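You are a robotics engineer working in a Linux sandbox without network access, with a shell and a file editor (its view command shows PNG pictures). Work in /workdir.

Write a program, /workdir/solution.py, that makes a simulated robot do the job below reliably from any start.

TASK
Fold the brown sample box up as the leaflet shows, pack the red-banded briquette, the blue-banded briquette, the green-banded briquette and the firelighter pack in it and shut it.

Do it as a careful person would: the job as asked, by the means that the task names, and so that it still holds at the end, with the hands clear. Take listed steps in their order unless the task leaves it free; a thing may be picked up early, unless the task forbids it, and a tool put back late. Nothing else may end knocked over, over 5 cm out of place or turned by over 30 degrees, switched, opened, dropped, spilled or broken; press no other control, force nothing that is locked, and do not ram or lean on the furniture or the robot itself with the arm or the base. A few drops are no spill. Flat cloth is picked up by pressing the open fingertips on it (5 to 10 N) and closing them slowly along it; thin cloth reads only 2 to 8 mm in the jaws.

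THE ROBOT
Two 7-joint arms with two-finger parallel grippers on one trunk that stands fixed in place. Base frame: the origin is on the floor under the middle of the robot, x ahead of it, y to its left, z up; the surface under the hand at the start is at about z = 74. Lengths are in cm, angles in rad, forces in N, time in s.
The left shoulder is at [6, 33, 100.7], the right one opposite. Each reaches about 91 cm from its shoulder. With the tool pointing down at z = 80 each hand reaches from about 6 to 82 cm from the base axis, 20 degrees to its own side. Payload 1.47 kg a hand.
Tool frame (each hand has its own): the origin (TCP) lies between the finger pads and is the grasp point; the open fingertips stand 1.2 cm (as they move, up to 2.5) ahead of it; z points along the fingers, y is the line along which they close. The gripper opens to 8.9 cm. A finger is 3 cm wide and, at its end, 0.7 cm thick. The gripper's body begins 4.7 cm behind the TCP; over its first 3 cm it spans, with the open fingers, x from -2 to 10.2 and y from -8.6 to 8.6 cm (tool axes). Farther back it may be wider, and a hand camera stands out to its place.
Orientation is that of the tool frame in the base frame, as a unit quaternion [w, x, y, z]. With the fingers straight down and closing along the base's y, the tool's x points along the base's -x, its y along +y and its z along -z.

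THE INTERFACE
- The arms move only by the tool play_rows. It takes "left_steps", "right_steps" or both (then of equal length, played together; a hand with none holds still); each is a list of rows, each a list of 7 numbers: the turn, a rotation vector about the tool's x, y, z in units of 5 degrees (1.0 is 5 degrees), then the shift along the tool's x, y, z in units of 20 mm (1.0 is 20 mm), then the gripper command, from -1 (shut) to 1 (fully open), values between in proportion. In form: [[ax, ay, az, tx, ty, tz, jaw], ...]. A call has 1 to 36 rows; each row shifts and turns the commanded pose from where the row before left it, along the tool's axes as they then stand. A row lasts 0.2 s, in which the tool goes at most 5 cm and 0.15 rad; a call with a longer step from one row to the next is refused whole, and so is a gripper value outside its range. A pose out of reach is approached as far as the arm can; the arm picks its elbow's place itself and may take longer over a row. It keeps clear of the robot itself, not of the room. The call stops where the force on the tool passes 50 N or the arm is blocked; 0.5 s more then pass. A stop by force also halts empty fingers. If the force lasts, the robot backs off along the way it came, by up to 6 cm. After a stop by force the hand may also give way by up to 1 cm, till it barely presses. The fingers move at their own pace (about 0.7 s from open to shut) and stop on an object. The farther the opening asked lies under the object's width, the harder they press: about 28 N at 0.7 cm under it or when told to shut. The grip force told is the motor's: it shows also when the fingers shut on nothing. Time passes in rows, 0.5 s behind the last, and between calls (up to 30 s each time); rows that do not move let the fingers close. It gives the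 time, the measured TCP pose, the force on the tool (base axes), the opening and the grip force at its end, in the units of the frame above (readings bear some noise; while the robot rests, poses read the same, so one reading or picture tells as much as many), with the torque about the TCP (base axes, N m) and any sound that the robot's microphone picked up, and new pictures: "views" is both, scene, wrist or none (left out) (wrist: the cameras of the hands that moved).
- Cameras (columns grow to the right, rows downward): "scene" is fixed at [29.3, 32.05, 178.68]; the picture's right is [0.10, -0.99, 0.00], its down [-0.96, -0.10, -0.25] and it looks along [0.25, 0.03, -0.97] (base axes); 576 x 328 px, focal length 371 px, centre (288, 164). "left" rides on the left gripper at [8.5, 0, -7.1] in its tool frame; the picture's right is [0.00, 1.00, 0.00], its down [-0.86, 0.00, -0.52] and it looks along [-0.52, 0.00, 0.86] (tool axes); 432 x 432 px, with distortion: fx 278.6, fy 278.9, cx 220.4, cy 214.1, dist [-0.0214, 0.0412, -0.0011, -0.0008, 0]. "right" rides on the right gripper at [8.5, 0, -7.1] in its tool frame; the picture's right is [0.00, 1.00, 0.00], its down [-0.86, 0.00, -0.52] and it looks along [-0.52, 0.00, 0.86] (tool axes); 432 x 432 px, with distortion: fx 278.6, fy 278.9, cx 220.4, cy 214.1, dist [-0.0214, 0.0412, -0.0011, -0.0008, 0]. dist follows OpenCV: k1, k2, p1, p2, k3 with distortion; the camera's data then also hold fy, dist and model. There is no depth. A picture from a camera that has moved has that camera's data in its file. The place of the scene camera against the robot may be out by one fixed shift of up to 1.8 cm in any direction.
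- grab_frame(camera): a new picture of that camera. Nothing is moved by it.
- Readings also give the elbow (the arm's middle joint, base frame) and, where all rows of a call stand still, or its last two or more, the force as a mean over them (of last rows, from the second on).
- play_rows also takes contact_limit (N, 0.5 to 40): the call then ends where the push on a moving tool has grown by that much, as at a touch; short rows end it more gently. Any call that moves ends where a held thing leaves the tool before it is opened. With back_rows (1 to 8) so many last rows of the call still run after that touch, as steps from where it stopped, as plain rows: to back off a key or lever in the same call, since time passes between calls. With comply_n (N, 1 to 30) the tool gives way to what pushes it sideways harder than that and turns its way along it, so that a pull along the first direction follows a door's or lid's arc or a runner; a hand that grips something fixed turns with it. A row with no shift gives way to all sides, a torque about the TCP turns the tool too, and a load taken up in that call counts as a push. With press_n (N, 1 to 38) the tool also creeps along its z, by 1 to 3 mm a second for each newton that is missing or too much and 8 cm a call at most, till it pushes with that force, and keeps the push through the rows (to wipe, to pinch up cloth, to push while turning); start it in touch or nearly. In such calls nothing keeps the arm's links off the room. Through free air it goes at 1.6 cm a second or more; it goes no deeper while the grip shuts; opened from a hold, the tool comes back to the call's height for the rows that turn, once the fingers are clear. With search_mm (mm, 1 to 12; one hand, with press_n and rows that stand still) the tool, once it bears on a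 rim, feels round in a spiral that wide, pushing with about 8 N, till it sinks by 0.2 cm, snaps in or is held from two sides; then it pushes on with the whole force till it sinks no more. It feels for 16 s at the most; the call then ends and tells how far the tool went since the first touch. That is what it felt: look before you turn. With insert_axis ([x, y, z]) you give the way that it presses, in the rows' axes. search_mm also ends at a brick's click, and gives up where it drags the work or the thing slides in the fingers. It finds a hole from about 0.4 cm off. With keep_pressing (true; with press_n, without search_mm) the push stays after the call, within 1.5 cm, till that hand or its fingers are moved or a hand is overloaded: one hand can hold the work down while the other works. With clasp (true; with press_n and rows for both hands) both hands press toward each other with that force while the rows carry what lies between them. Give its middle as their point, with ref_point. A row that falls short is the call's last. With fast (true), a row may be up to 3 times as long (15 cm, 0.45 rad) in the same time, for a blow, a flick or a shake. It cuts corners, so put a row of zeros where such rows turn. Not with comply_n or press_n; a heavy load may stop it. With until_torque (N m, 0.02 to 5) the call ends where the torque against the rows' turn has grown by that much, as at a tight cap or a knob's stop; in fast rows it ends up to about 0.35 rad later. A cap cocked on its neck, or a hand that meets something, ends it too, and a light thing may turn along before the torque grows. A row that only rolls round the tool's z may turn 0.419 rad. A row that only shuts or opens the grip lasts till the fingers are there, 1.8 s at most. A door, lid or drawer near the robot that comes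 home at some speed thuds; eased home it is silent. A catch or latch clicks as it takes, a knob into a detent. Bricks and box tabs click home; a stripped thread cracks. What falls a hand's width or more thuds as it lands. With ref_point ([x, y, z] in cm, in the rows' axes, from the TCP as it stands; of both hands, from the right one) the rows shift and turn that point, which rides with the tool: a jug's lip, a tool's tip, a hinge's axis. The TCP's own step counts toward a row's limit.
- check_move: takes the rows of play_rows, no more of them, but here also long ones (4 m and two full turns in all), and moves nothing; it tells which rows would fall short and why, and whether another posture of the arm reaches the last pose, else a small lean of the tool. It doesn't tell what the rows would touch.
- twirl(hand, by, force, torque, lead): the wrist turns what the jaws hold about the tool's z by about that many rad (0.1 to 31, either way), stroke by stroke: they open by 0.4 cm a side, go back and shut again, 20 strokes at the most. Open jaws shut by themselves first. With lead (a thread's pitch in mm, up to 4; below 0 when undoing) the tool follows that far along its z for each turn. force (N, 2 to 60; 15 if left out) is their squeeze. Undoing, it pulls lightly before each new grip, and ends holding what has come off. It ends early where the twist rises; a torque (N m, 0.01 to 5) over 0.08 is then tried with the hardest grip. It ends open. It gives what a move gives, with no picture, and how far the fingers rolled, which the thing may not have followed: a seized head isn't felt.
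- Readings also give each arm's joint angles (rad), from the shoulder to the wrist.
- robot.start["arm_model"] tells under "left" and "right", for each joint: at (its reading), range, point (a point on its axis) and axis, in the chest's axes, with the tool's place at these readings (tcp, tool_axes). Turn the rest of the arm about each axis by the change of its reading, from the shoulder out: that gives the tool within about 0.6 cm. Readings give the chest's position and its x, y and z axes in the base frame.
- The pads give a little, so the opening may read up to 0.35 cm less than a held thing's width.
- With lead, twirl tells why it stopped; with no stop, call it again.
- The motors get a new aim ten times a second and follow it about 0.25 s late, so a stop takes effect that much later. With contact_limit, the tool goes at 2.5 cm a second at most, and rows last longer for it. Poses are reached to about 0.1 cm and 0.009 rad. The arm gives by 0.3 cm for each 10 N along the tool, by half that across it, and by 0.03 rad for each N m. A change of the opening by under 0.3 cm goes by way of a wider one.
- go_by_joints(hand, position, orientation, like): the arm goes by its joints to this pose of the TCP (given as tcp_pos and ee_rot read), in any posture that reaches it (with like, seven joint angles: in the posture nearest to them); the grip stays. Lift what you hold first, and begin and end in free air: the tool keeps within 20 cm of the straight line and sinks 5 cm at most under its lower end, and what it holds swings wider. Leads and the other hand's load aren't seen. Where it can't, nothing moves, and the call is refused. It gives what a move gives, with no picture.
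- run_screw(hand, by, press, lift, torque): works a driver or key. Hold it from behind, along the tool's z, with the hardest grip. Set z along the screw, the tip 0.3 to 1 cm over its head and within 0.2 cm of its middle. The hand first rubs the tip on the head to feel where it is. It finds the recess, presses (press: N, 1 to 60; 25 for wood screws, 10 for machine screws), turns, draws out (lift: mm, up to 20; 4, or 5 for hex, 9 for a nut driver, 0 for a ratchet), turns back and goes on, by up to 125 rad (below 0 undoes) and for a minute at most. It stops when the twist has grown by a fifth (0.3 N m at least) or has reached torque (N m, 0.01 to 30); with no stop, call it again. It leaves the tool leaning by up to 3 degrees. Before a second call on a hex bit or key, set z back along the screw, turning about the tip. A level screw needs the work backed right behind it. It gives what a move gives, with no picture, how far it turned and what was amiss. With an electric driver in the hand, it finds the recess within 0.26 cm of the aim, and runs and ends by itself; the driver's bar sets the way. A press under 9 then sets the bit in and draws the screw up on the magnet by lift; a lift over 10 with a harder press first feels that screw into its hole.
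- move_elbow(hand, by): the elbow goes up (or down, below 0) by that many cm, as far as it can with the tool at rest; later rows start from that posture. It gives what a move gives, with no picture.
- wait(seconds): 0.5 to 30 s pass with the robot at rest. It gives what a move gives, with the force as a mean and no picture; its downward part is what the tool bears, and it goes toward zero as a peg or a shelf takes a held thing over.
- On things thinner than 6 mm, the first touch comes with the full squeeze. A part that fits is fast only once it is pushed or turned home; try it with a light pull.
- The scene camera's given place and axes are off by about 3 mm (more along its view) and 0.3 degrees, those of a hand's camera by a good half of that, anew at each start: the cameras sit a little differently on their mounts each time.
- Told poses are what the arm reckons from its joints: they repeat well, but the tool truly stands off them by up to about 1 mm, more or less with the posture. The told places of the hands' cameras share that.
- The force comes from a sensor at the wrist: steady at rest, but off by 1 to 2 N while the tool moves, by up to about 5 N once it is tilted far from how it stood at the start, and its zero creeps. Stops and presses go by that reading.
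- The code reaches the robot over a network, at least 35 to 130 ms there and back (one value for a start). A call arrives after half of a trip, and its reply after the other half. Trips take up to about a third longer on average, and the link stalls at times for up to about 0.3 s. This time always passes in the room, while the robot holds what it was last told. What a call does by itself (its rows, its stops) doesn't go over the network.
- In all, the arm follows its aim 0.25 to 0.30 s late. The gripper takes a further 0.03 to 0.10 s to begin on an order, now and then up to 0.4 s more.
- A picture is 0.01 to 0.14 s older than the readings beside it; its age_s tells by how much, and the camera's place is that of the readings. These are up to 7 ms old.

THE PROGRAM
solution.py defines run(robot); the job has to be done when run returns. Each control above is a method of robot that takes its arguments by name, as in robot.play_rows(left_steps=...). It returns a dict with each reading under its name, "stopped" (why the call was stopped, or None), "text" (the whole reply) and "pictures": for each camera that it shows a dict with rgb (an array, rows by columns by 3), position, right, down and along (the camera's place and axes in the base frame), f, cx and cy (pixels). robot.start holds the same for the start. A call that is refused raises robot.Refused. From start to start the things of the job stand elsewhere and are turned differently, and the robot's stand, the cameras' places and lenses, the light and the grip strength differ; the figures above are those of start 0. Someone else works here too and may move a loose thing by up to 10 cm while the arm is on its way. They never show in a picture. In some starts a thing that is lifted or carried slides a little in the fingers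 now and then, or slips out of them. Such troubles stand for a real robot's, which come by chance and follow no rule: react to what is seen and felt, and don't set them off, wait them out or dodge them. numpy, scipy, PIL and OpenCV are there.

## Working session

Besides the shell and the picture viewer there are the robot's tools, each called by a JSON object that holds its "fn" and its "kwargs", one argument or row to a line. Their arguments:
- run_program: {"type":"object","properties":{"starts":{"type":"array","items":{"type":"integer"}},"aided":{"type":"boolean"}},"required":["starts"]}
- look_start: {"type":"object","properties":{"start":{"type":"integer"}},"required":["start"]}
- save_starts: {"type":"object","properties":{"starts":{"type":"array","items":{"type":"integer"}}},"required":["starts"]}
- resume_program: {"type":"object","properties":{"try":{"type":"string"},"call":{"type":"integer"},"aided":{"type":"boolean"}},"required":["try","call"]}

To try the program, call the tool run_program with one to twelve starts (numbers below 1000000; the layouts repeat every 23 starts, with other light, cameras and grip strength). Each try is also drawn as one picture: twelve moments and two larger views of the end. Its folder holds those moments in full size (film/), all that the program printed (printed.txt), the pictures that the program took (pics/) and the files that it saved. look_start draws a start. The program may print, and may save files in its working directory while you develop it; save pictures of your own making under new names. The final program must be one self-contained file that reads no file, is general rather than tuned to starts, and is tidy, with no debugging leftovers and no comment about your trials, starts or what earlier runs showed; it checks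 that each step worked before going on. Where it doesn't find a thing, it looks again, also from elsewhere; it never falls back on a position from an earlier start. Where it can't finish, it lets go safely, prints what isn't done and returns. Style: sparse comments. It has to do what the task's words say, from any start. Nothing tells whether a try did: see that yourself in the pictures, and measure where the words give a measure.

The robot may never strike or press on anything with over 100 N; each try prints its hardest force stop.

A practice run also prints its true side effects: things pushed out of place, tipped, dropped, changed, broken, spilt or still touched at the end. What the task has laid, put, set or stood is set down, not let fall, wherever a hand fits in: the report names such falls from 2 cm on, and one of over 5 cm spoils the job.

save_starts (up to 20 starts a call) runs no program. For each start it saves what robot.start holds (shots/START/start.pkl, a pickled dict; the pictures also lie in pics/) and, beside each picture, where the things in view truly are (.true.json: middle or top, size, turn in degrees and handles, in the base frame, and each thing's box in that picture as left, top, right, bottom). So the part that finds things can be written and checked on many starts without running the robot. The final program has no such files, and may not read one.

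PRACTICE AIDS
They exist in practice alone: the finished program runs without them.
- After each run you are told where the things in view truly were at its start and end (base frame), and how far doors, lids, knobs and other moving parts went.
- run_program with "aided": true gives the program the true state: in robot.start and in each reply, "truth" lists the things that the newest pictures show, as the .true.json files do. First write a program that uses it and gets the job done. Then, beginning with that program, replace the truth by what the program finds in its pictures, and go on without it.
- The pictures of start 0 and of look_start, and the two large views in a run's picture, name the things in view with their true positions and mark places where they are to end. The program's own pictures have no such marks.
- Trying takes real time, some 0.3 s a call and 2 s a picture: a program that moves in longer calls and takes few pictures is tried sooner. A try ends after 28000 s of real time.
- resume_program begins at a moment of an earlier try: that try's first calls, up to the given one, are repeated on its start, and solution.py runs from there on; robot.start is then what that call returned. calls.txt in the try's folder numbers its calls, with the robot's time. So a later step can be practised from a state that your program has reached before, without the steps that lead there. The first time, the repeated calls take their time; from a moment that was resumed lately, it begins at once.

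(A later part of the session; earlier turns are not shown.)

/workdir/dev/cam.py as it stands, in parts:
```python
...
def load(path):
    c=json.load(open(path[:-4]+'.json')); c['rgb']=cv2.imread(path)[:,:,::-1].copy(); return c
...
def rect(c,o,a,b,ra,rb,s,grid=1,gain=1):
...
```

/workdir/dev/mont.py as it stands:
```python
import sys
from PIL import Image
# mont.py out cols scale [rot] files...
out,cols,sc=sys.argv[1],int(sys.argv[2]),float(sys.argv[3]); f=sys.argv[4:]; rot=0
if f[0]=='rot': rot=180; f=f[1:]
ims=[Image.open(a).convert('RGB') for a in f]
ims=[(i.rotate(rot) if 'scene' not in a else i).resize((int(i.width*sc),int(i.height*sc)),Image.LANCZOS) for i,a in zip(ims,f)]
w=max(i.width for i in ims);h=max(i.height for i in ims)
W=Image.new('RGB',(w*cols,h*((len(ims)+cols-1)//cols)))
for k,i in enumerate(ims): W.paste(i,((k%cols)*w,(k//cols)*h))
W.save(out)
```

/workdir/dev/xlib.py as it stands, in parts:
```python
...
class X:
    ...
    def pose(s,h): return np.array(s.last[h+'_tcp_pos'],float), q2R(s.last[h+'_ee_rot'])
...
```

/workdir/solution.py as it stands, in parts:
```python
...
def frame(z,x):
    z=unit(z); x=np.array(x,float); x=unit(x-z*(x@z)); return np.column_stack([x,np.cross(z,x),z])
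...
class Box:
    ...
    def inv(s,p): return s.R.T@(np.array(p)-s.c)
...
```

```bash
cd /workdir; cat $(ls -d runs/* | tail -1)/log.txt | cut -c1-150
```

```text
RS=19.9
40 [15.06  0.22  2.34] [ 7.67 -0.3   2.4 ] M 16.1 RS=41.4
60 [13.62  0.22  3.53] [4.9  0.21 2.1 ] M 17.0 RS=63.6
75 [12.42  0.18  3.97] [3.39 1.26 0.5 ] M 15.8 RS=78.6
100 [10.46  0.18  4.05] [ 3.13  0.83 -0.5 ] M 12.1 RS=101.8
120 [9.05 0.13 3.63] [ 3.    0.11 -0.2 ] M 10.1 RS=119.3
100 [10.18 -0.    4.17] [1.13 0.72 1.5 ] M 5.4 RS=97.9
75 [12.18 -0.02  4.05] [ 1.72 -0.12  1.9 ] M 5.4 RS=73.3
60 [13.3  -0.    3.59] [ 1.59 -0.74  2.7 ] M -0.2 RS=59.0
45 [14.3  -0.03  2.73] [1.31 0.94 1.4 ] M -0.8 RS=42.2
120 [ 8.85 -0.03  3.78] [ 1.61 -0.94  2.8 ] M 11.2 RS=116.3
140 [7.82 0.   3.  ] [ 2.61 -0.93  3.  ] M 16.2 RS=134.5
140 [7.8  0.02 2.98] [ 2.04 -0.29  2.4 ] M 12.9 RS=134.9
120 [ 8.82 -0.06  3.75] [ 1.04 -0.29  0.8 ] M 5.3 RS=117.3
100 [10.19  0.03  4.18] [0.55 0.46 1.7 ] M 3.2 RS=99.0
75 [12.13 -0.04  4.08] [0.73 0.68 2.1 ] M 0.8 RS=74.9
60 [13.24 -0.02  3.66] [ 1.95 -0.4   4.1 ] M -1.5 RS=60.7
140 [ 7.78 -0.04  2.97] [ 2.23 -0.17  2.9 ] M 14.9 RS=135.1
160 [7.16 0.02 2.26] [ 9.28 -5.06 11.2 ] M 59.8 RS=146.4
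140 [ 7.71 -0.03  2.87] [ 0.97 -0.6   1.5 ] M 7.2 RS=136.8
120 [ 8.87 -0.02  3.76] [0.54 0.56 1.1 ] M 4.0 RS=117.1
100 [10.17 -0.06  4.17] [ 0.58 -0.74  1.4 ] M 3.2 RS=100.6
85 [11.2   0.02  4.21] [0.38 1.15 2.  ] M 1.5 RS=87.6
70 [12.42 -0.03  4.04] [ 0.97 -0.6   4.5 ] M -1.8 RS=73.2
160 [ 7.2  -0.05  2.19] [ 7.53 -4.64 10.3 ] M 51.9 RS=147.3
178 [ 6.76 -0.03  1.43] [ 9.01 -6.29 16.3 ] M 76.6 RS=160.6
160 [ 6.95 -0.01  1.87] [ 1.1  -0.89  3.8 ] M 16.3 RS=154.7
140 [ 7.77 -0.01  2.81] [ 0.9  -0.91  0.4 ] M 3.6 RS=136.8
120 [ 8.86 -0.06  3.73] [0.46 0.45 0.4 ] M 2.4 RS=117.7
100 [10.13 -0.05  4.14] [ 0.26 -0.58  1.2 ] M 1.8 RS=101.6
85 [11.14 -0.03  4.24] [-0.03 -0.71  3.1 ] M -1.3 RS=89.6
70 [12.55 -0.06  3.77] [-0.31  0.07 -0.2 ] M -1.4 RS=82.2
rev [ 7.98 -0.1   3.97] [-0.11  0.09 -0.3 ] RS=82.2
rev [ 8.99 -0.11  4.  ] [-0.08 -0.21 -0.3 ] RS=82.2
rev [ 9.63 -0.06  4.26] [-4.72  1.82  1.3 ] RS=75.0
rev [10.48  0.02  4.54] [-5.72  1.81  4.  ] RS=65.1
   rest RS=82.0
rev [12.01 -0.02  3.34] [ 0.06 -0.6   2.2 ] RS=53.3
   rest RS=73.5
rev [13.01 -0.04  2.61] [-0.91  1.01  1.1 ] RS=36.3
   rest RS=66.4
```

```bash
cd /workdir; python3 - <<'E'
import sys; sys.path.insert(0,'dev')
from cam import *
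P='runs/003_start0/pics/'
a=np.radians(-94.85); u=np.array([np.cos(a),np.sin(a),0]); v=np.array([-u[1],u[0],0])
o=[54.37,17.66,74.3]
A=rect(load(P+'010_right.png'),o,u,-v,(-17,17),(-2,20),40,gain=1.3)
Bb=rect(load(P+'011_right.png'),o,u,-v,(-17,17),(-32,-4),40,gain=1.3)
cv2.imwrite('tmp/a.png',A[:,:,::-1]);cv2.imwrite('tmp/b.png',Bb[:,:,::-1])
E
```

```text
(no output)
```

View /workdir/tmp/a.png

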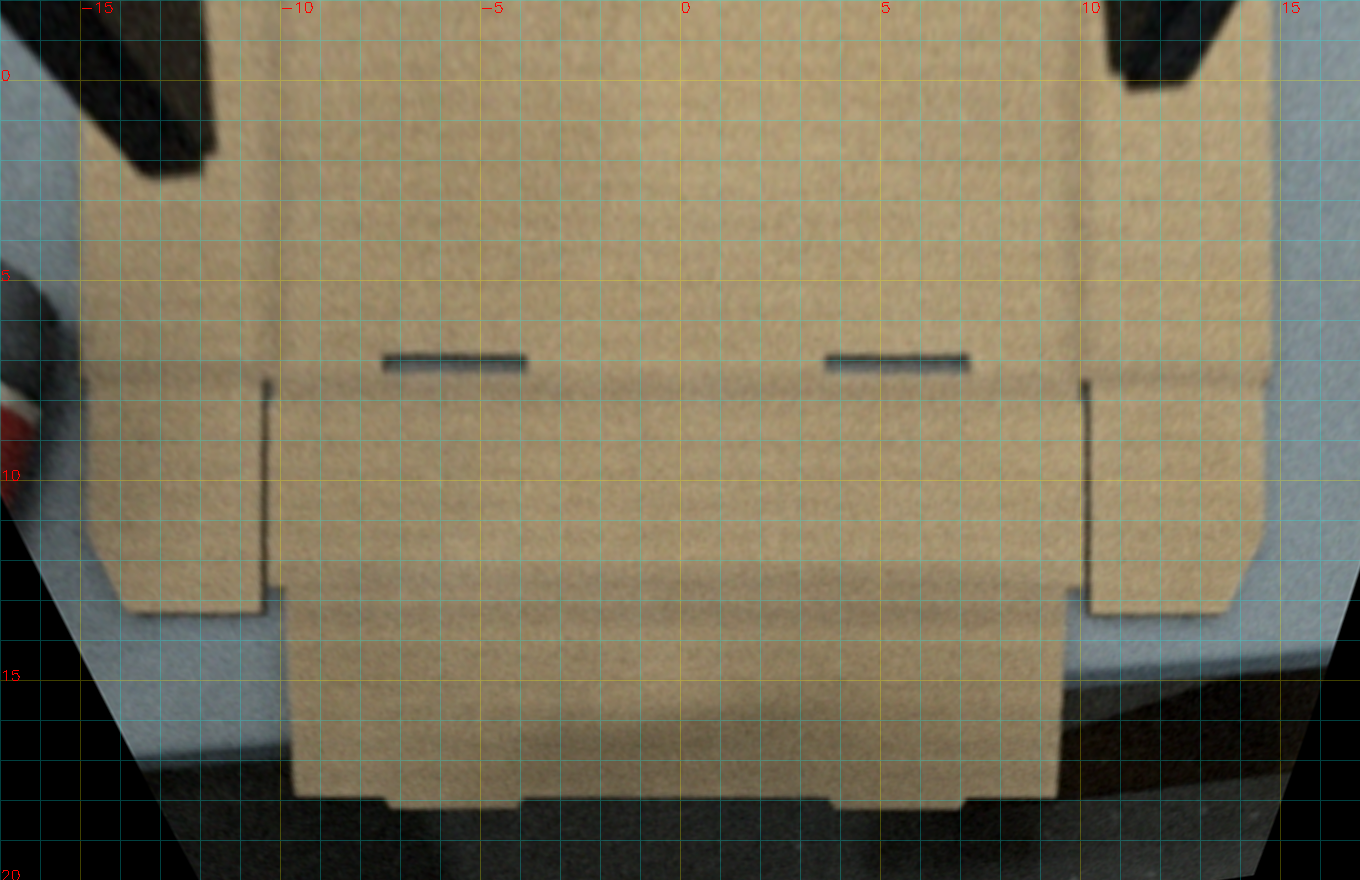

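View /workdir/tmp/b.png

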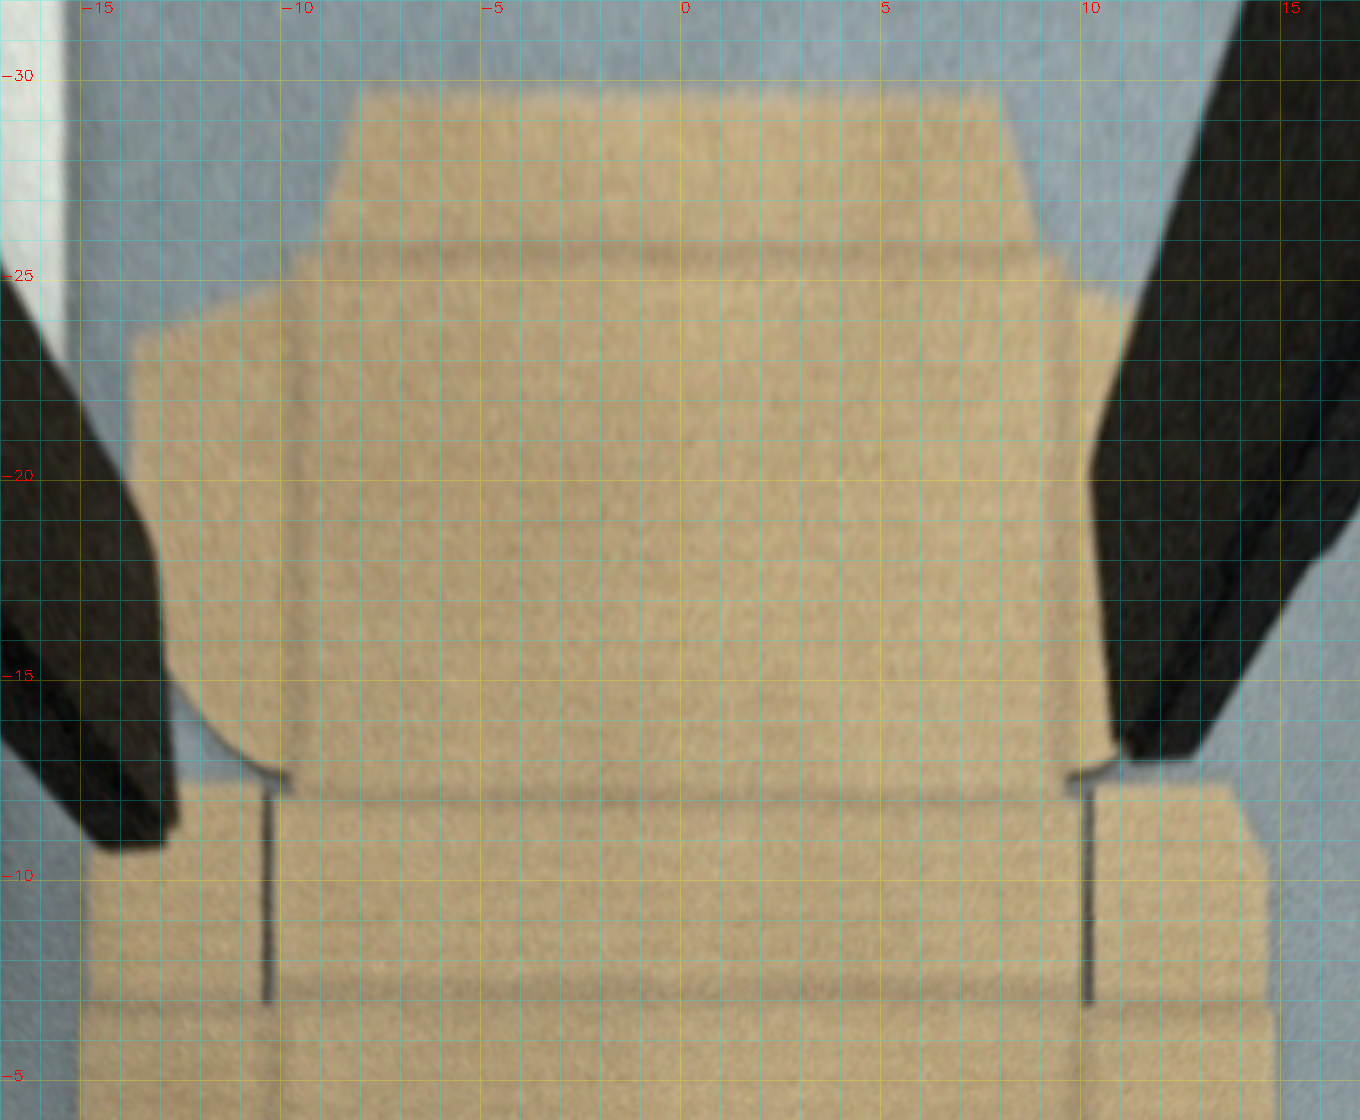

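```bash
cd /workdir
python3 - <<'E'
import sys; sys.path.insert(0,'dev')
from cam import *
ims=[]
for i in range(23):
    out=None
    for cn in ['left','right']:
        c=load(f'shots/{i}/pics/000_{cn}.png')
        im=rect(c,[0,0,74],[0,-1,0],[-1,0,0],(-70,25),(-95,-25),3,grid=0)
        if out is None: out=im
        else:
            m=(im.sum(2)>0)&((np.arange(im.shape[1])[None,:]>(70-24)*3)|(out.sum(2)==0)); out[m]=im[m]
    for t in range(-70,25,10): cv2.line(out,((t+70)*3,0),((t+70)*3,210),(255,0,0) if t==0 else (90,90,0),1)
    for t in range(-90,-25,10): cv2.line(out,(0,(t+95)*3),(285,(t+95)*3),(255,0,0) if t==-40 else (90,90,0),1)
    cv2.putText(out,str(i),(3,15),0,.6,(255,255,255),2); ims.append(out)
ims.append(ims[0]*0)
cv2.imwrite('tmp/a.png',np.vstack([np.hstack(ims[k:k+6]) for k in range(0,24,6)])[:,:,::-1])
E
```

```text
(no output)
```

View /workdir/tmp/a.png

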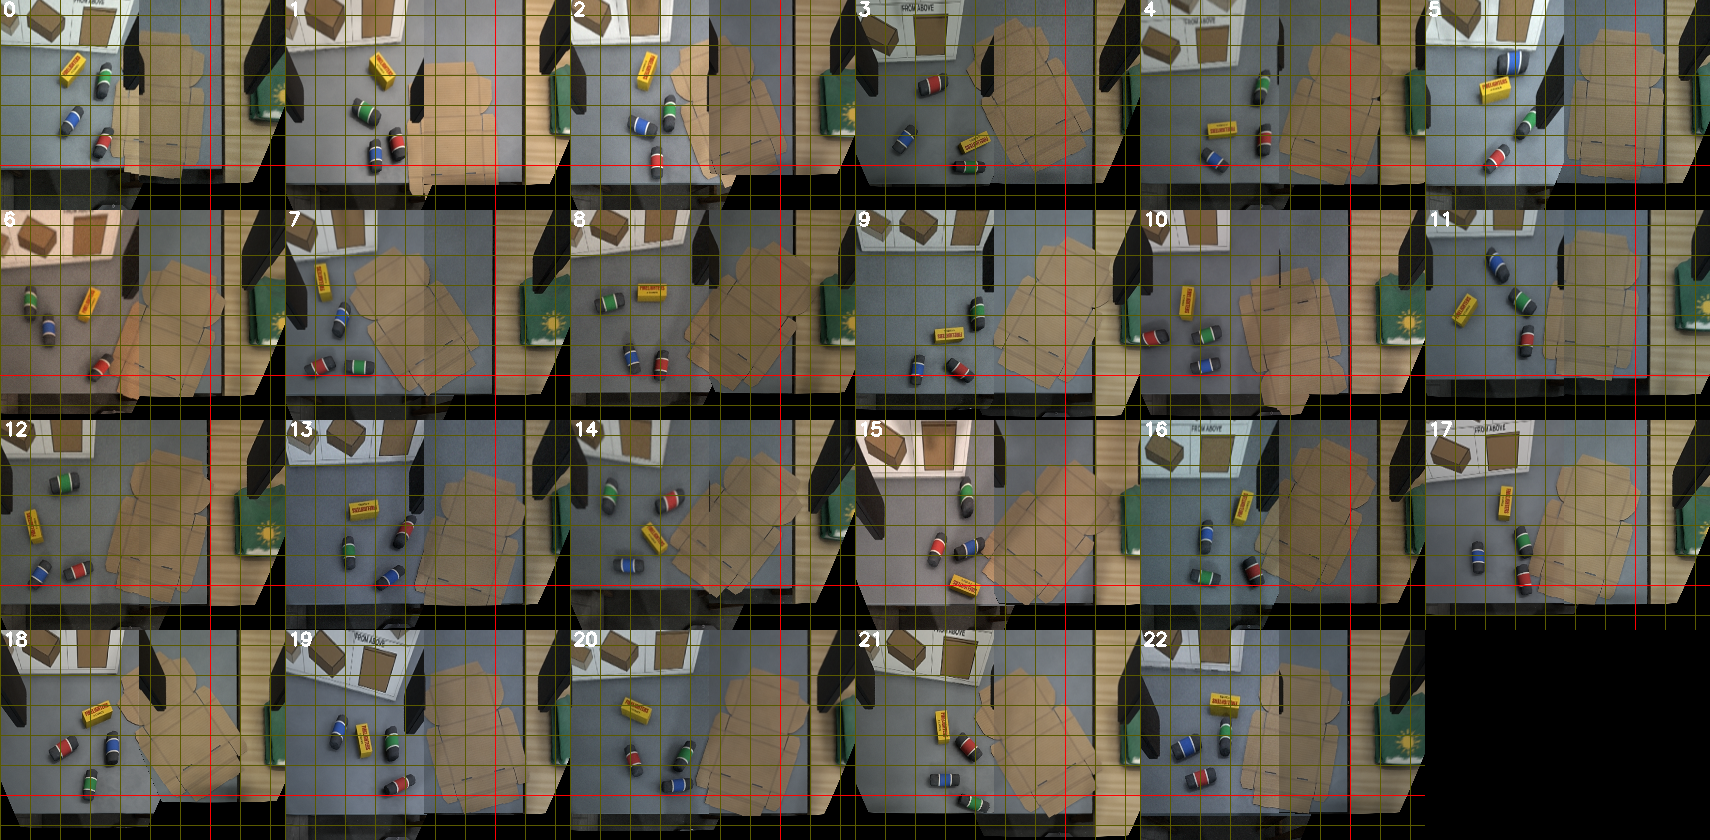

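```bash
cd /workdir
mkdir -p src; cat > src/a_core.py <<'E'
import cv2
import numpy as np
from scipy import ndimage, optimize
from scipy.spatial.transform import Rotation

HANDS = ("left", "right")
SHOULDER = {"left": np.array([6.0, 33.0]), "right": np.array([6.0, -33.0])}
TABLE = 74.0
OPEN = 8.9
UP = np.array([0.0, 0.0, 1.0])


class Trouble(Exception):
    """A step that did not work out."""


def vec(*values):
    return np.array(values, float)


def unit(v):
    v = np.asarray(v, float)
    return v / np.linalg.norm(v)


def sin(deg):
    return np.sin(np.radians(deg))


def cos(deg):
    return np.cos(np.radians(deg))


def wrap(deg, period=360.0):
    return (deg + period / 2) % period - period / 2


def heading(v):
    return float(np.degrees(np.arctan2(v[1], v[0])))


def turn(axis, deg):
    return Rotation.from_rotvec(unit(axis) * np.radians(deg)).as_matrix()


def axes(z, x):
    """Tool axes with the fingers along z and the camera side toward x."""
    z = unit(z)
    x = unit(np.asarray(x, float) - z * np.dot(x, z))
    return np.column_stack([x, np.cross(z, x), z])


def downward(yaw):
    return axes(-UP, (cos(yaw), sin(yaw), 0))


def tip_reach(width):
    """How far the fingertips stand ahead of the TCP at this opening."""
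    return np.sqrt(5.5 ** 2 - (width / 2 - 0.85) ** 2) - 2.98


class Place:
    """A level frame on the table: u across, v along, z up from the table top."""

    def __init__(self, x, y, yaw):
        self.origin, self.yaw, self.R = vec(x, y, TABLE), float(yaw), turn(UP, yaw)

    def point(self, *p):
        return self.origin + self.R @ np.ravel(p)

    def way(self, *d):
        return self.R @ np.ravel(d)

    def local(self, p):
        return (np.asarray(p) - self.origin) @ self.R

    def tool(self, z, x):
        return axes(self.way(z), self.way(x))

    def pose(self, where, R, on_tool=(0, 0, 0), width=None):
        """The waypoint that puts a point of the tool at a place in this frame."""
        return self.point(where) - R @ np.asarray(on_tool, float), R, width


class Arms:
    """Turns waypoints into rows and keeps track of the commanded poses."""

    def __init__(self, robot):
        self.robot, self.last, self.heard = robot, robot.start, ""
        self.aim = {h: self.pose(h) for h in HANDS}
        self.gap = {h: float(np.clip(self.width(h), 0, OPEN)) for h in HANDS}

    def pose(self, hand):
        w, x, y, z = self.last[hand + "_ee_rot"]
        return vec(*self.last[hand + "_tcp_pos"]), Rotation.from_quat([x, y, z, w]).as_matrix()

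    def force(self, hand):
        return vec(*self.last[hand + "_ft_force"])

    def width(self, hand):
        return float(self.last[hand + "_grip_width"])

    def rows(self, hand, way, step=4.0, spin=8.0):
        p, R = self.aim[hand]
        gap, rows = self.gap[hand], []
        for point in way:
            P = p if point[0] is None else np.asarray(point[0], float)
            Q = R if point[1] is None else point[1]
            goal = gap if len(point) < 3 or point[2] is None else point[2]
            twist = np.degrees(Rotation.from_matrix(R.T @ Q).as_rotvec())
            n = int(np.ceil(max(np.linalg.norm(P - p) / step, np.linalg.norm(twist) / spin,
                                abs(goal - gap) / 2.5, 1) - 1e-6))
            dR = Rotation.from_rotvec(np.radians(twist) / n).as_matrix()
            for i in range(1, n + 1):
                jaw = np.clip((gap + (goal - gap) * i / n) / OPEN * 2 - 1, -1, 1)
                rows.append([float(a) for a in (*twist / n / 5, *R.T @ (P - p) / n / 2, jaw)])
                R = R @ dR
            p, gap = P, goal
        return rows

    def play(self, rows, **options):
        """Plays rows for one or both hands; returns why they were stopped, or None."""
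        n = max(map(len, rows.values()))
        rows = {h: r + [[0.0] * 6 + r[-1][6:]] * (n - len(r)) for h, r in rows.items()}
        for i in range(0, n, 36):
            part = {h: r[i:i + 36] for h, r in rows.items()}
            self.note(self.robot.play_rows(**{h + "_steps": r for h, r in part.items()}, **options))
            stopped = self.last["stopped"]
            for hand, steps in part.items():
                p, R = self.aim[hand]
                for row in steps:
                    p = p + R @ vec(*row[3:6]) * 2
                    R = R @ Rotation.from_rotvec(np.radians(row[:3]) * 5).as_matrix()
                self.gap[hand] = (steps[-1][6] + 1) / 2 * OPEN
                miss = np.linalg.norm(p - self.pose(hand)[0])
                if not stopped and "press_n" not in options and miss > 0.7 + 0.09 * np.linalg.norm(self.force(hand)):
                    stopped = f"the {hand} hand fell {miss:.1f} cm short"
                self.aim[hand] = self.pose(hand) if stopped or "press_n" in options else (p, R)
            if stopped:
                return stopped
        return None

    def note(self, reply):
        self.last = reply
        self.heard += reply["text"]

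    def move(self, hand, *way, step=4.0, spin=8.0, **options):
        stopped = self.play({hand: self.rows(hand, way, step, spin)}, **options)
        if stopped:
            raise Trouble(stopped)

    def shift(self, hand, by, width=None, **options):
        self.move(hand, (self.aim[hand][0] + by, None, width), **options)

    def rest(self, hand, rows=3, width=None, **options):
        self.move(hand, *[(None, None, self.gap[hand] if width is None else width)] * rows, **options)

    def touch(self, hand, by, limit=3.0, step=0.2):
        """Feels along a line; tells whether something was met."""
        rows = self.rows(hand, [(self.aim[hand][0] + by, None)], step)
        return bool(self.play({hand: rows}, contact_limit=limit))

    def route(self, hand, goal, height):
        """Up, across and down to a pose, rolling the way that the wrist allows."""
        (p, R), (P, Q) = self.aim[hand], goal[:2]

        def split(position, axes_):
            lean = Rotation.align_vectors([axes_[:, 2]], [-UP])[0]
            bearing = heading(position[:2] - 20 * axes_[:2, 2] - SHOULDER[hand])
            return lean.as_rotvec(), bearing + wrap(heading(lean.inv().apply(axes_[:, 0])) - bearing)

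        (lean0, yaw0), (lean1, yaw1) = split(p, R), split(P, Q)
        z = TABLE + height
        start, end = vec(p[0], p[1], max(p[2], z)), vec(P[0], P[1], max(P[2], z))
        n = int(np.ceil(max(np.linalg.norm(end - start) / 4.5, np.hypot(
            yaw1 - yaw0, np.degrees(np.linalg.norm(lean1 - lean0))) / 7.8, 1)))
        way = [(start, R)] if p[2] < z - 0.1 else []
        for t in np.arange(1, n + 1) / n:
            lean = Rotation.from_rotvec(lean0 + (lean1 - lean0) * t).as_matrix()
            way.append((start + (end - start) * t, lean @ downward(yaw0 + (yaw1 - yaw0) * t)))
        way[-1] = (end, Q, goal[2] if len(goal) > 2 else None)
        return way + ([(P, Q)] if P[2] < z - 0.1 else [])

    def travel(self, hand, goal, height=14.0):
        self.move(hand, *self.route(hand, goal, height), step=4.6, spin=8.4)

    def travel_both(self, left, right, height=14.0):
        goals = {"left": left, "right": right}
        stopped = self.play({h: self.rows(h, self.route(h, goals[h], height), 4.6, 8.4) for h in HANDS})
        if stopped:
            raise Trouble(stopped)

    def picture(self, camera):
        self.note(self.robot.grab_frame(camera=camera))
        return self.last["pictures"][camera]
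E
cat > dev/dbg.py <<'E'

import builtins
_log=open('log.txt','w')
np.set_printoptions(precision=2, suppress=True, linewidth=200)
def print(*a,**k): builtins.print(*a,**k,file=_log,flush=True)
SH={'right side':'RS','left side':'LS','right front ear':'RFE','left front ear':'LFE','right back ear':'RBE','left back ear':'LBE','front wall':'FW','wall top':'WT','inner wall':'IW','back wall':'BW','lid':'LID','lid flap':'FLAP','left lid wing':'LW','right lid wing':'RW'}
def truth(a): return {t['name']:t for t in a.last.get('truth',[])}
def tbox(a):
    b=truth(a)['brown sample box']; return Place(b['centre'][0],b['centre'][1],b['yaw'])
def tr(a,tag='',box=None,keys=None):
    T=truth(a); o=[]; b=T.get('brown sample box')
    if b: o.append(f"box({b['centre'][0]},{b['centre'][1]},{b['yaw']:.0f}"+(f" tilt{b['tilt']}" if b['tilt'] else '')+')')
    for k,v in SH.items():
        t=T.get('brown sample box '+k)
        if t and (abs(t['now'])>=1.5 if keys is None else v in keys.split()): o.append(f"{v}={t['now']:.0f}")
    for h in HANDS:
        f=a.force(h)
        if np.linalg.norm(f)>.8: o.append(h[0]+'F'+str(np.round(f@box.R if box else f,1)))
    snd=[l for l in a.last['text'].split('\n') if 'sound' in l or 'heard' in l or 'click' in l]
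    print(f"{a.last['clock']:.0f}s",tag,' '.join(o),*snd)
E
cat > dev/e7.py <<'E'

def press(a,hand,box,u,v,force,cam):
    R=box.tool((0,0,-1),cam)
    a.travel(hand,box.pose((u,v,1.2),R,(0,0,1.2),OPEN))
    if not a.touch(hand,-1.6*UP): raise Trouble('no card')
    p0=a.pose(hand)[0]
    a.rest(hand,6,press_n=force,keep_pressing=True)
    d=a.pose(hand)[0]-p0
    return Place(box.origin[0]+d[0],box.origin[1]+d[1],box.yaw)

def drag(a,hand,box,goal,force=8):
    p,R=a.pose(hand); loc=box.local(p)
    a.aim[hand]=(p,R)
    Q=turn(UP,goal.yaw-box.yaw)@R
    a.move(hand,(goal.point(loc),Q),step=1.5,spin=3,press_n=force)
    p2,R2=a.pose(hand)
    yaw=box.yaw+heading(R2[:,0])-heading(R[:,0])
    o=p2-turn(UP,yaw)@loc
    return Place(o[0],o[1],yaw)

def side(a,box,s):
    hand='right' if s>0 else 'left'; al=25
    R=box.tool((-s*sin(al),0,-cos(al)),(-s,0,0)); corner=(1.5,0,2.45); v=-6.4
    down=vec(-sin(al),-cos(al))
    def at(t,extra=0):
        r,n=vec(cos(t),sin(t)),vec(sin(t),-cos(t))
        q=vec(10.15,.15)+4.92*r+.15*n
        q=q+(0.9*down if t<90-al else -1.0*r)+vec(extra,0)
        return box.pose((s*q[0],v,q[1]),R,corner,0)
    a.travel(hand,at(0,0.6)); tr(a,'ready',box)
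    for ts in ([(0,-.1),(5,-.25),(10,-.3),(15,-.3),(20,-.3)],[(t,-.3) for t in range(25,61,5)],[(t,-.2) for t in range(67,111,7)],[(t,-.2) for t in (117,124,130,135,135,135)]):
        a.move(hand,*[at(*t) for t in ts],step=.7); tr(a,f'side {ts[-1][0]}',box)
    a.move(hand,at(120),at(105),(at(105)[0]+box.way(s*2.5,0,3),R),step=1.5); tr(a,'free',box)

def ear(a,box,s,e,sg=70,top=155):
    hand='right' if s>0 else 'left'
    ax=vec(s*cos(sg),0,sin(sg)); n=vec(-s*sin(sg),0,cos(sg)); o=vec(0,e,0)
    R=box.tool(-ax,o); h=vec(s*10.15,e*7.07,.15)+2.0*ax
    def at(t,r=3.8,up=0):
        d=o*cos(t)+n*sin(t); m=o*sin(t)-n*cos(t)
        sup=1.5*abs(sin(t))+1.0*abs(cos(t))+.15
        return box.pose(h+r*d+sup*m+up*ax,R,(0,0,2.45),0)
    a.travel(hand,at(-15,up=5),10); a.move(hand,at(-15),step=2)
    for ts in (range(0,91,10),list(range(100,top,10))+[top]*3):
        a.move(hand,*[at(t) for t in ts],step=1); tr(a,f'ear {ts[-1]}',box)
    a.move(hand,at(top-25),at(top-50),at(top-60,up=5),step=1.5); tr(a,'free',box)

def run(robot):
    a=Arms(robot); box=tbox(a); tr(a)
    a.travel('right',(vec(42,-12,92),downward(90),0))
    box=press(a,'left',box,-3,1.5,8,(-1,0,0)); tr(a,'pressed',box)
    box=drag(a,'left',box,Place(43.3,14.3,-90)); tr(a,'dragged',box); print(box.origin,box.yaw)
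    a.rest('left',6,press_n=15,keep_pressing=True); tr(a,'hold',box)
    side(a,box,1)
    a.shift('left',3*UP); tr(a,'off',box)
    a.travel('left',(vec(42,36,90),downward(-90),0))
    box=press(a,'right',box,3,1.5,15,(1,0,0)); tr(a,'pressed',box); print(box.origin,box.yaw)
    side(a,box,-1)
    a.picture('scene')
    for e in (-1,1): ear(a,box,-1,e)
    a.picture('scene')
E
cat > dev/b.sh <<'E'
#!/bin/bash
cd /workdir; cat src/a_core.py dev/dbg.py "$@" > solution.py; python3 -m py_compile solution.py; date
E
chmod +x dev/b.sh; dev/b.sh dev/e7.py; cat > dev/log.sh <<'E'
#!/bin/bash
cd /workdir; d=$(ls -d runs/* | sort -t/ -k2 -n | tail -1); echo $d; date; cut -c1-220 $d/log.txt; tail -3 $d/printed.txt 2>/dev/null | cut -c1-300
E
chmod +x dev/log.sh
```

```text
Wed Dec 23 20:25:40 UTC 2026
```

{"fn": "run_program", "kwargs": {
  "starts": [0],
  "aided": true
}}

```text
start 0: the program crashed; ended at 28 s after 13 calls; force stops 0; side effects: none; picture: runs/014_start0/film.png
truly, at the start (base frame, cm): brown sample box middle [54.4, 17.7, 74.1], turned -95.0 degrees; red-banded briquette middle [46.5, 36.4, 75.7], turned -24.0 degrees; brown sample box inside top [54.5, 17.6, 74.3], turned -95.0 degrees; blue-banded briquette middle [53.5, 46.6, 75.7], turned -35.0 degrees; green-banded briquette middle [66.3, 36.1, 75.7], turned -9.0 degrees; firelighter pack middle [70.2, 46.2, 75.3], turned -40.0 degrees; brown sample box right front ear middle [43.3, 6.0, 74.1], turned to -0.0 degrees (shut 90.0, open 0.0); brown sample box right side middle [53.2, 5.1, 74.1], turned to 0.0 degrees (shut 90.0, open 0.0); brown sample box front wall middle [44.5, 18.5, 74.1], turned to -0.0 degrees (shut 90.0, open 0.0); brown sample box wall top middle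 [41.7, 18.8, 74.1], turned to -0.0 degrees (shut 90.0, open 0.0); brown sample box inner wall middle [39.0, 19.0, 74.1], turned to -0.0 degrees (shut 90.0, open 0.0); brown sample box right back ear middle [63.0, 4.2, 74.1], turned to 0.0 degrees (shut 90.0, open 0.0); brown sample box back wall middle [64.2, 16.8, 74.1], turned to -0.0 degrees (shut 90.0, open 0.0); brown sample box left front ear middle [45.5, 31.1, 74.1], turned to -0.0 degrees (shut 90.0, open 0.0); brown sample box right lid wing middle [72.8, 4.4, 74.1], turned to 0.0 degrees (shut 90.0, open 0.0); brown sample box left side middle [55.5, 30.2, 74.1], turned to 0.0 degrees (shut 90.0, open 0.0)
truly, at the end (base frame, cm): brown sample box middle [48.0, 15.2, 74.1], turned -91.0 degrees; red-banded briquette middle [46.5, 36.4, 75.7], turned -24.0 degrees; brown sample box inside top [48.2, 15.2, 74.3], turned -91.0 degrees; blue-banded briquette middle [53.5, 46.6, 75.7], turned -35.0 degrees; green-banded briquette middle [66.3, 36.1, 75.7], turned -9.0 degrees; firelighter pack middle [70.2, 46.2, 75.3], turned -40.0 degrees; brown sample box front wall middle [38.1, 15.4, 74.2], turned to 0.0 degrees (shut 90.0, open 0.0); brown sample box right front ear middle [37.8, 2.8, 74.2], turned to 0.0 degrees (shut 90.0, open 0.0); brown sample box wall top middle [35.4, 15.4, 74.2], turned to -0.0 degrees (shut 90.0, open 0.0); brown sample box left side middle [48.3, 27.8, 74.2], turned to 0.2 degrees (shut 90.0, open 0.0); brown sample box inner wall middle [32.6, 15.5, 74.2], turned to -0.0 degrees (shut 90.0, open 0.0); brown sample box left front ear middle [38.3, 28.0, 74.2], turned to 0.0 degrees (shut 90.0, open 0.0); brown sample box right side middle [47.8, 2.6, 74.2], turned to 0.3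 degrees (shut 90.0, open 0.0); brown sample box back wall middle [57.9, 15.0, 74.2], turned to 0.0 degrees (shut 90.0, open 0.0); brown sample box left back ear middle [58.1, 27.6, 74.2], turned to 0.2 degrees (shut 90.0, open 0.0); brown sample box right back ear middle [57.6, 2.4, 74.2], turned to 0.3 degrees (shut 90.0, open 0.0)
truly, parts that move: brown sample box right front ear turns from 90 (shut) to 0 (open) degrees: -0 at the start, -0 to -0 on the way, 0 at the end; brown sample box right side turns from 90 (shut) to 0 (open) degrees: 0 at the start, 0 to 0.3 on the way, 0.3 at the end; brown sample box front wall turns from 90 (shut) to 0 (open) degrees: -0 at the start, -0 to -0 on the way, 0 at the end; brown sample box wall top turns from 90 (shut) to 0 (open) degrees: -0 at the start, -0 to -0 on the way, -0 at the end; brown sample box inner wall turns from 90 (shut) to 0 (open) degrees: -0 at the start, -0 to -0 on the way, -0 at the end; brown sample box right back ear turns from 90 (shut) to 0 (open) degrees: 0 at the start, 0 to 0.3 on the way, 0.3 at the end; brown sample box back wall turns from 90 (shut) to 0 (open) degrees: -0 at the start, -0 to -0 on the way, 0 at the end; brown sample box left front ear turns from 90 (shut) to 0 (open) degrees: -0 at the start, -0 to -0 on the way, 0 at the end
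Traceback (most recent call last):
  File "solution.py", line 270, in run
    a.shift('left',3*UP); tr(a,'off',box)
    ~~~~~~~^^^^^^^^^^^^^
  File "solution.py", line 153, in shift
    self.move(hand, (self.aim[hand][0] + by, None, width), **options)
    ~~~~~~~~~^^^^^^^^^^^^^^^^^^^^^^^^^^^^^^^^^^^^^^^^^^^^^^^^^^^^^^^^
  File "solution.py", line 150, in move
    raise Trouble(stopped)
<run_path>.Trouble: the left hand fell 1.0 cm short
```

```bash
/workdir/dev/log.sh
```

```text
runs/014_start0
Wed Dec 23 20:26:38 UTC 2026
0s  box(54.4,17.7,-95)
12s pressed box(54.4,17.7,-95) lF[-0.9 -0.7  5.9]
14s dragged box(48.0,15.2,-91) lF[-0.9  3.3  7.3]
[43.65 14.43 74.  ] -90.13895556436945
16s hold box(48.0,15.2,-91) lF[-2.7  1.5 14.5]
18s ready box(48.0,15.2,-91) lF[-2.3  1.4 14.6]
20s side 20 box(48.0,15.2,-91) lF[-2.8  1.8 14.2]
22s side 60 box(48.0,15.2,-91) lF[-2.5  1.8 14. ]
24s side 109 box(48.0,15.2,-91) lF[-2.4  1.7 14.2]
26s side 135 box(48.0,15.2,-91) lF[-2.6  1.5 14.7]
28s free box(48.0,15.2,-91) lF[-2.6  1.3 15. ]
  File "solution.py", line 150, in move
    raise Trouble(stopped)
<run_path>.Trouble: the left hand fell 1.0 cm short
```

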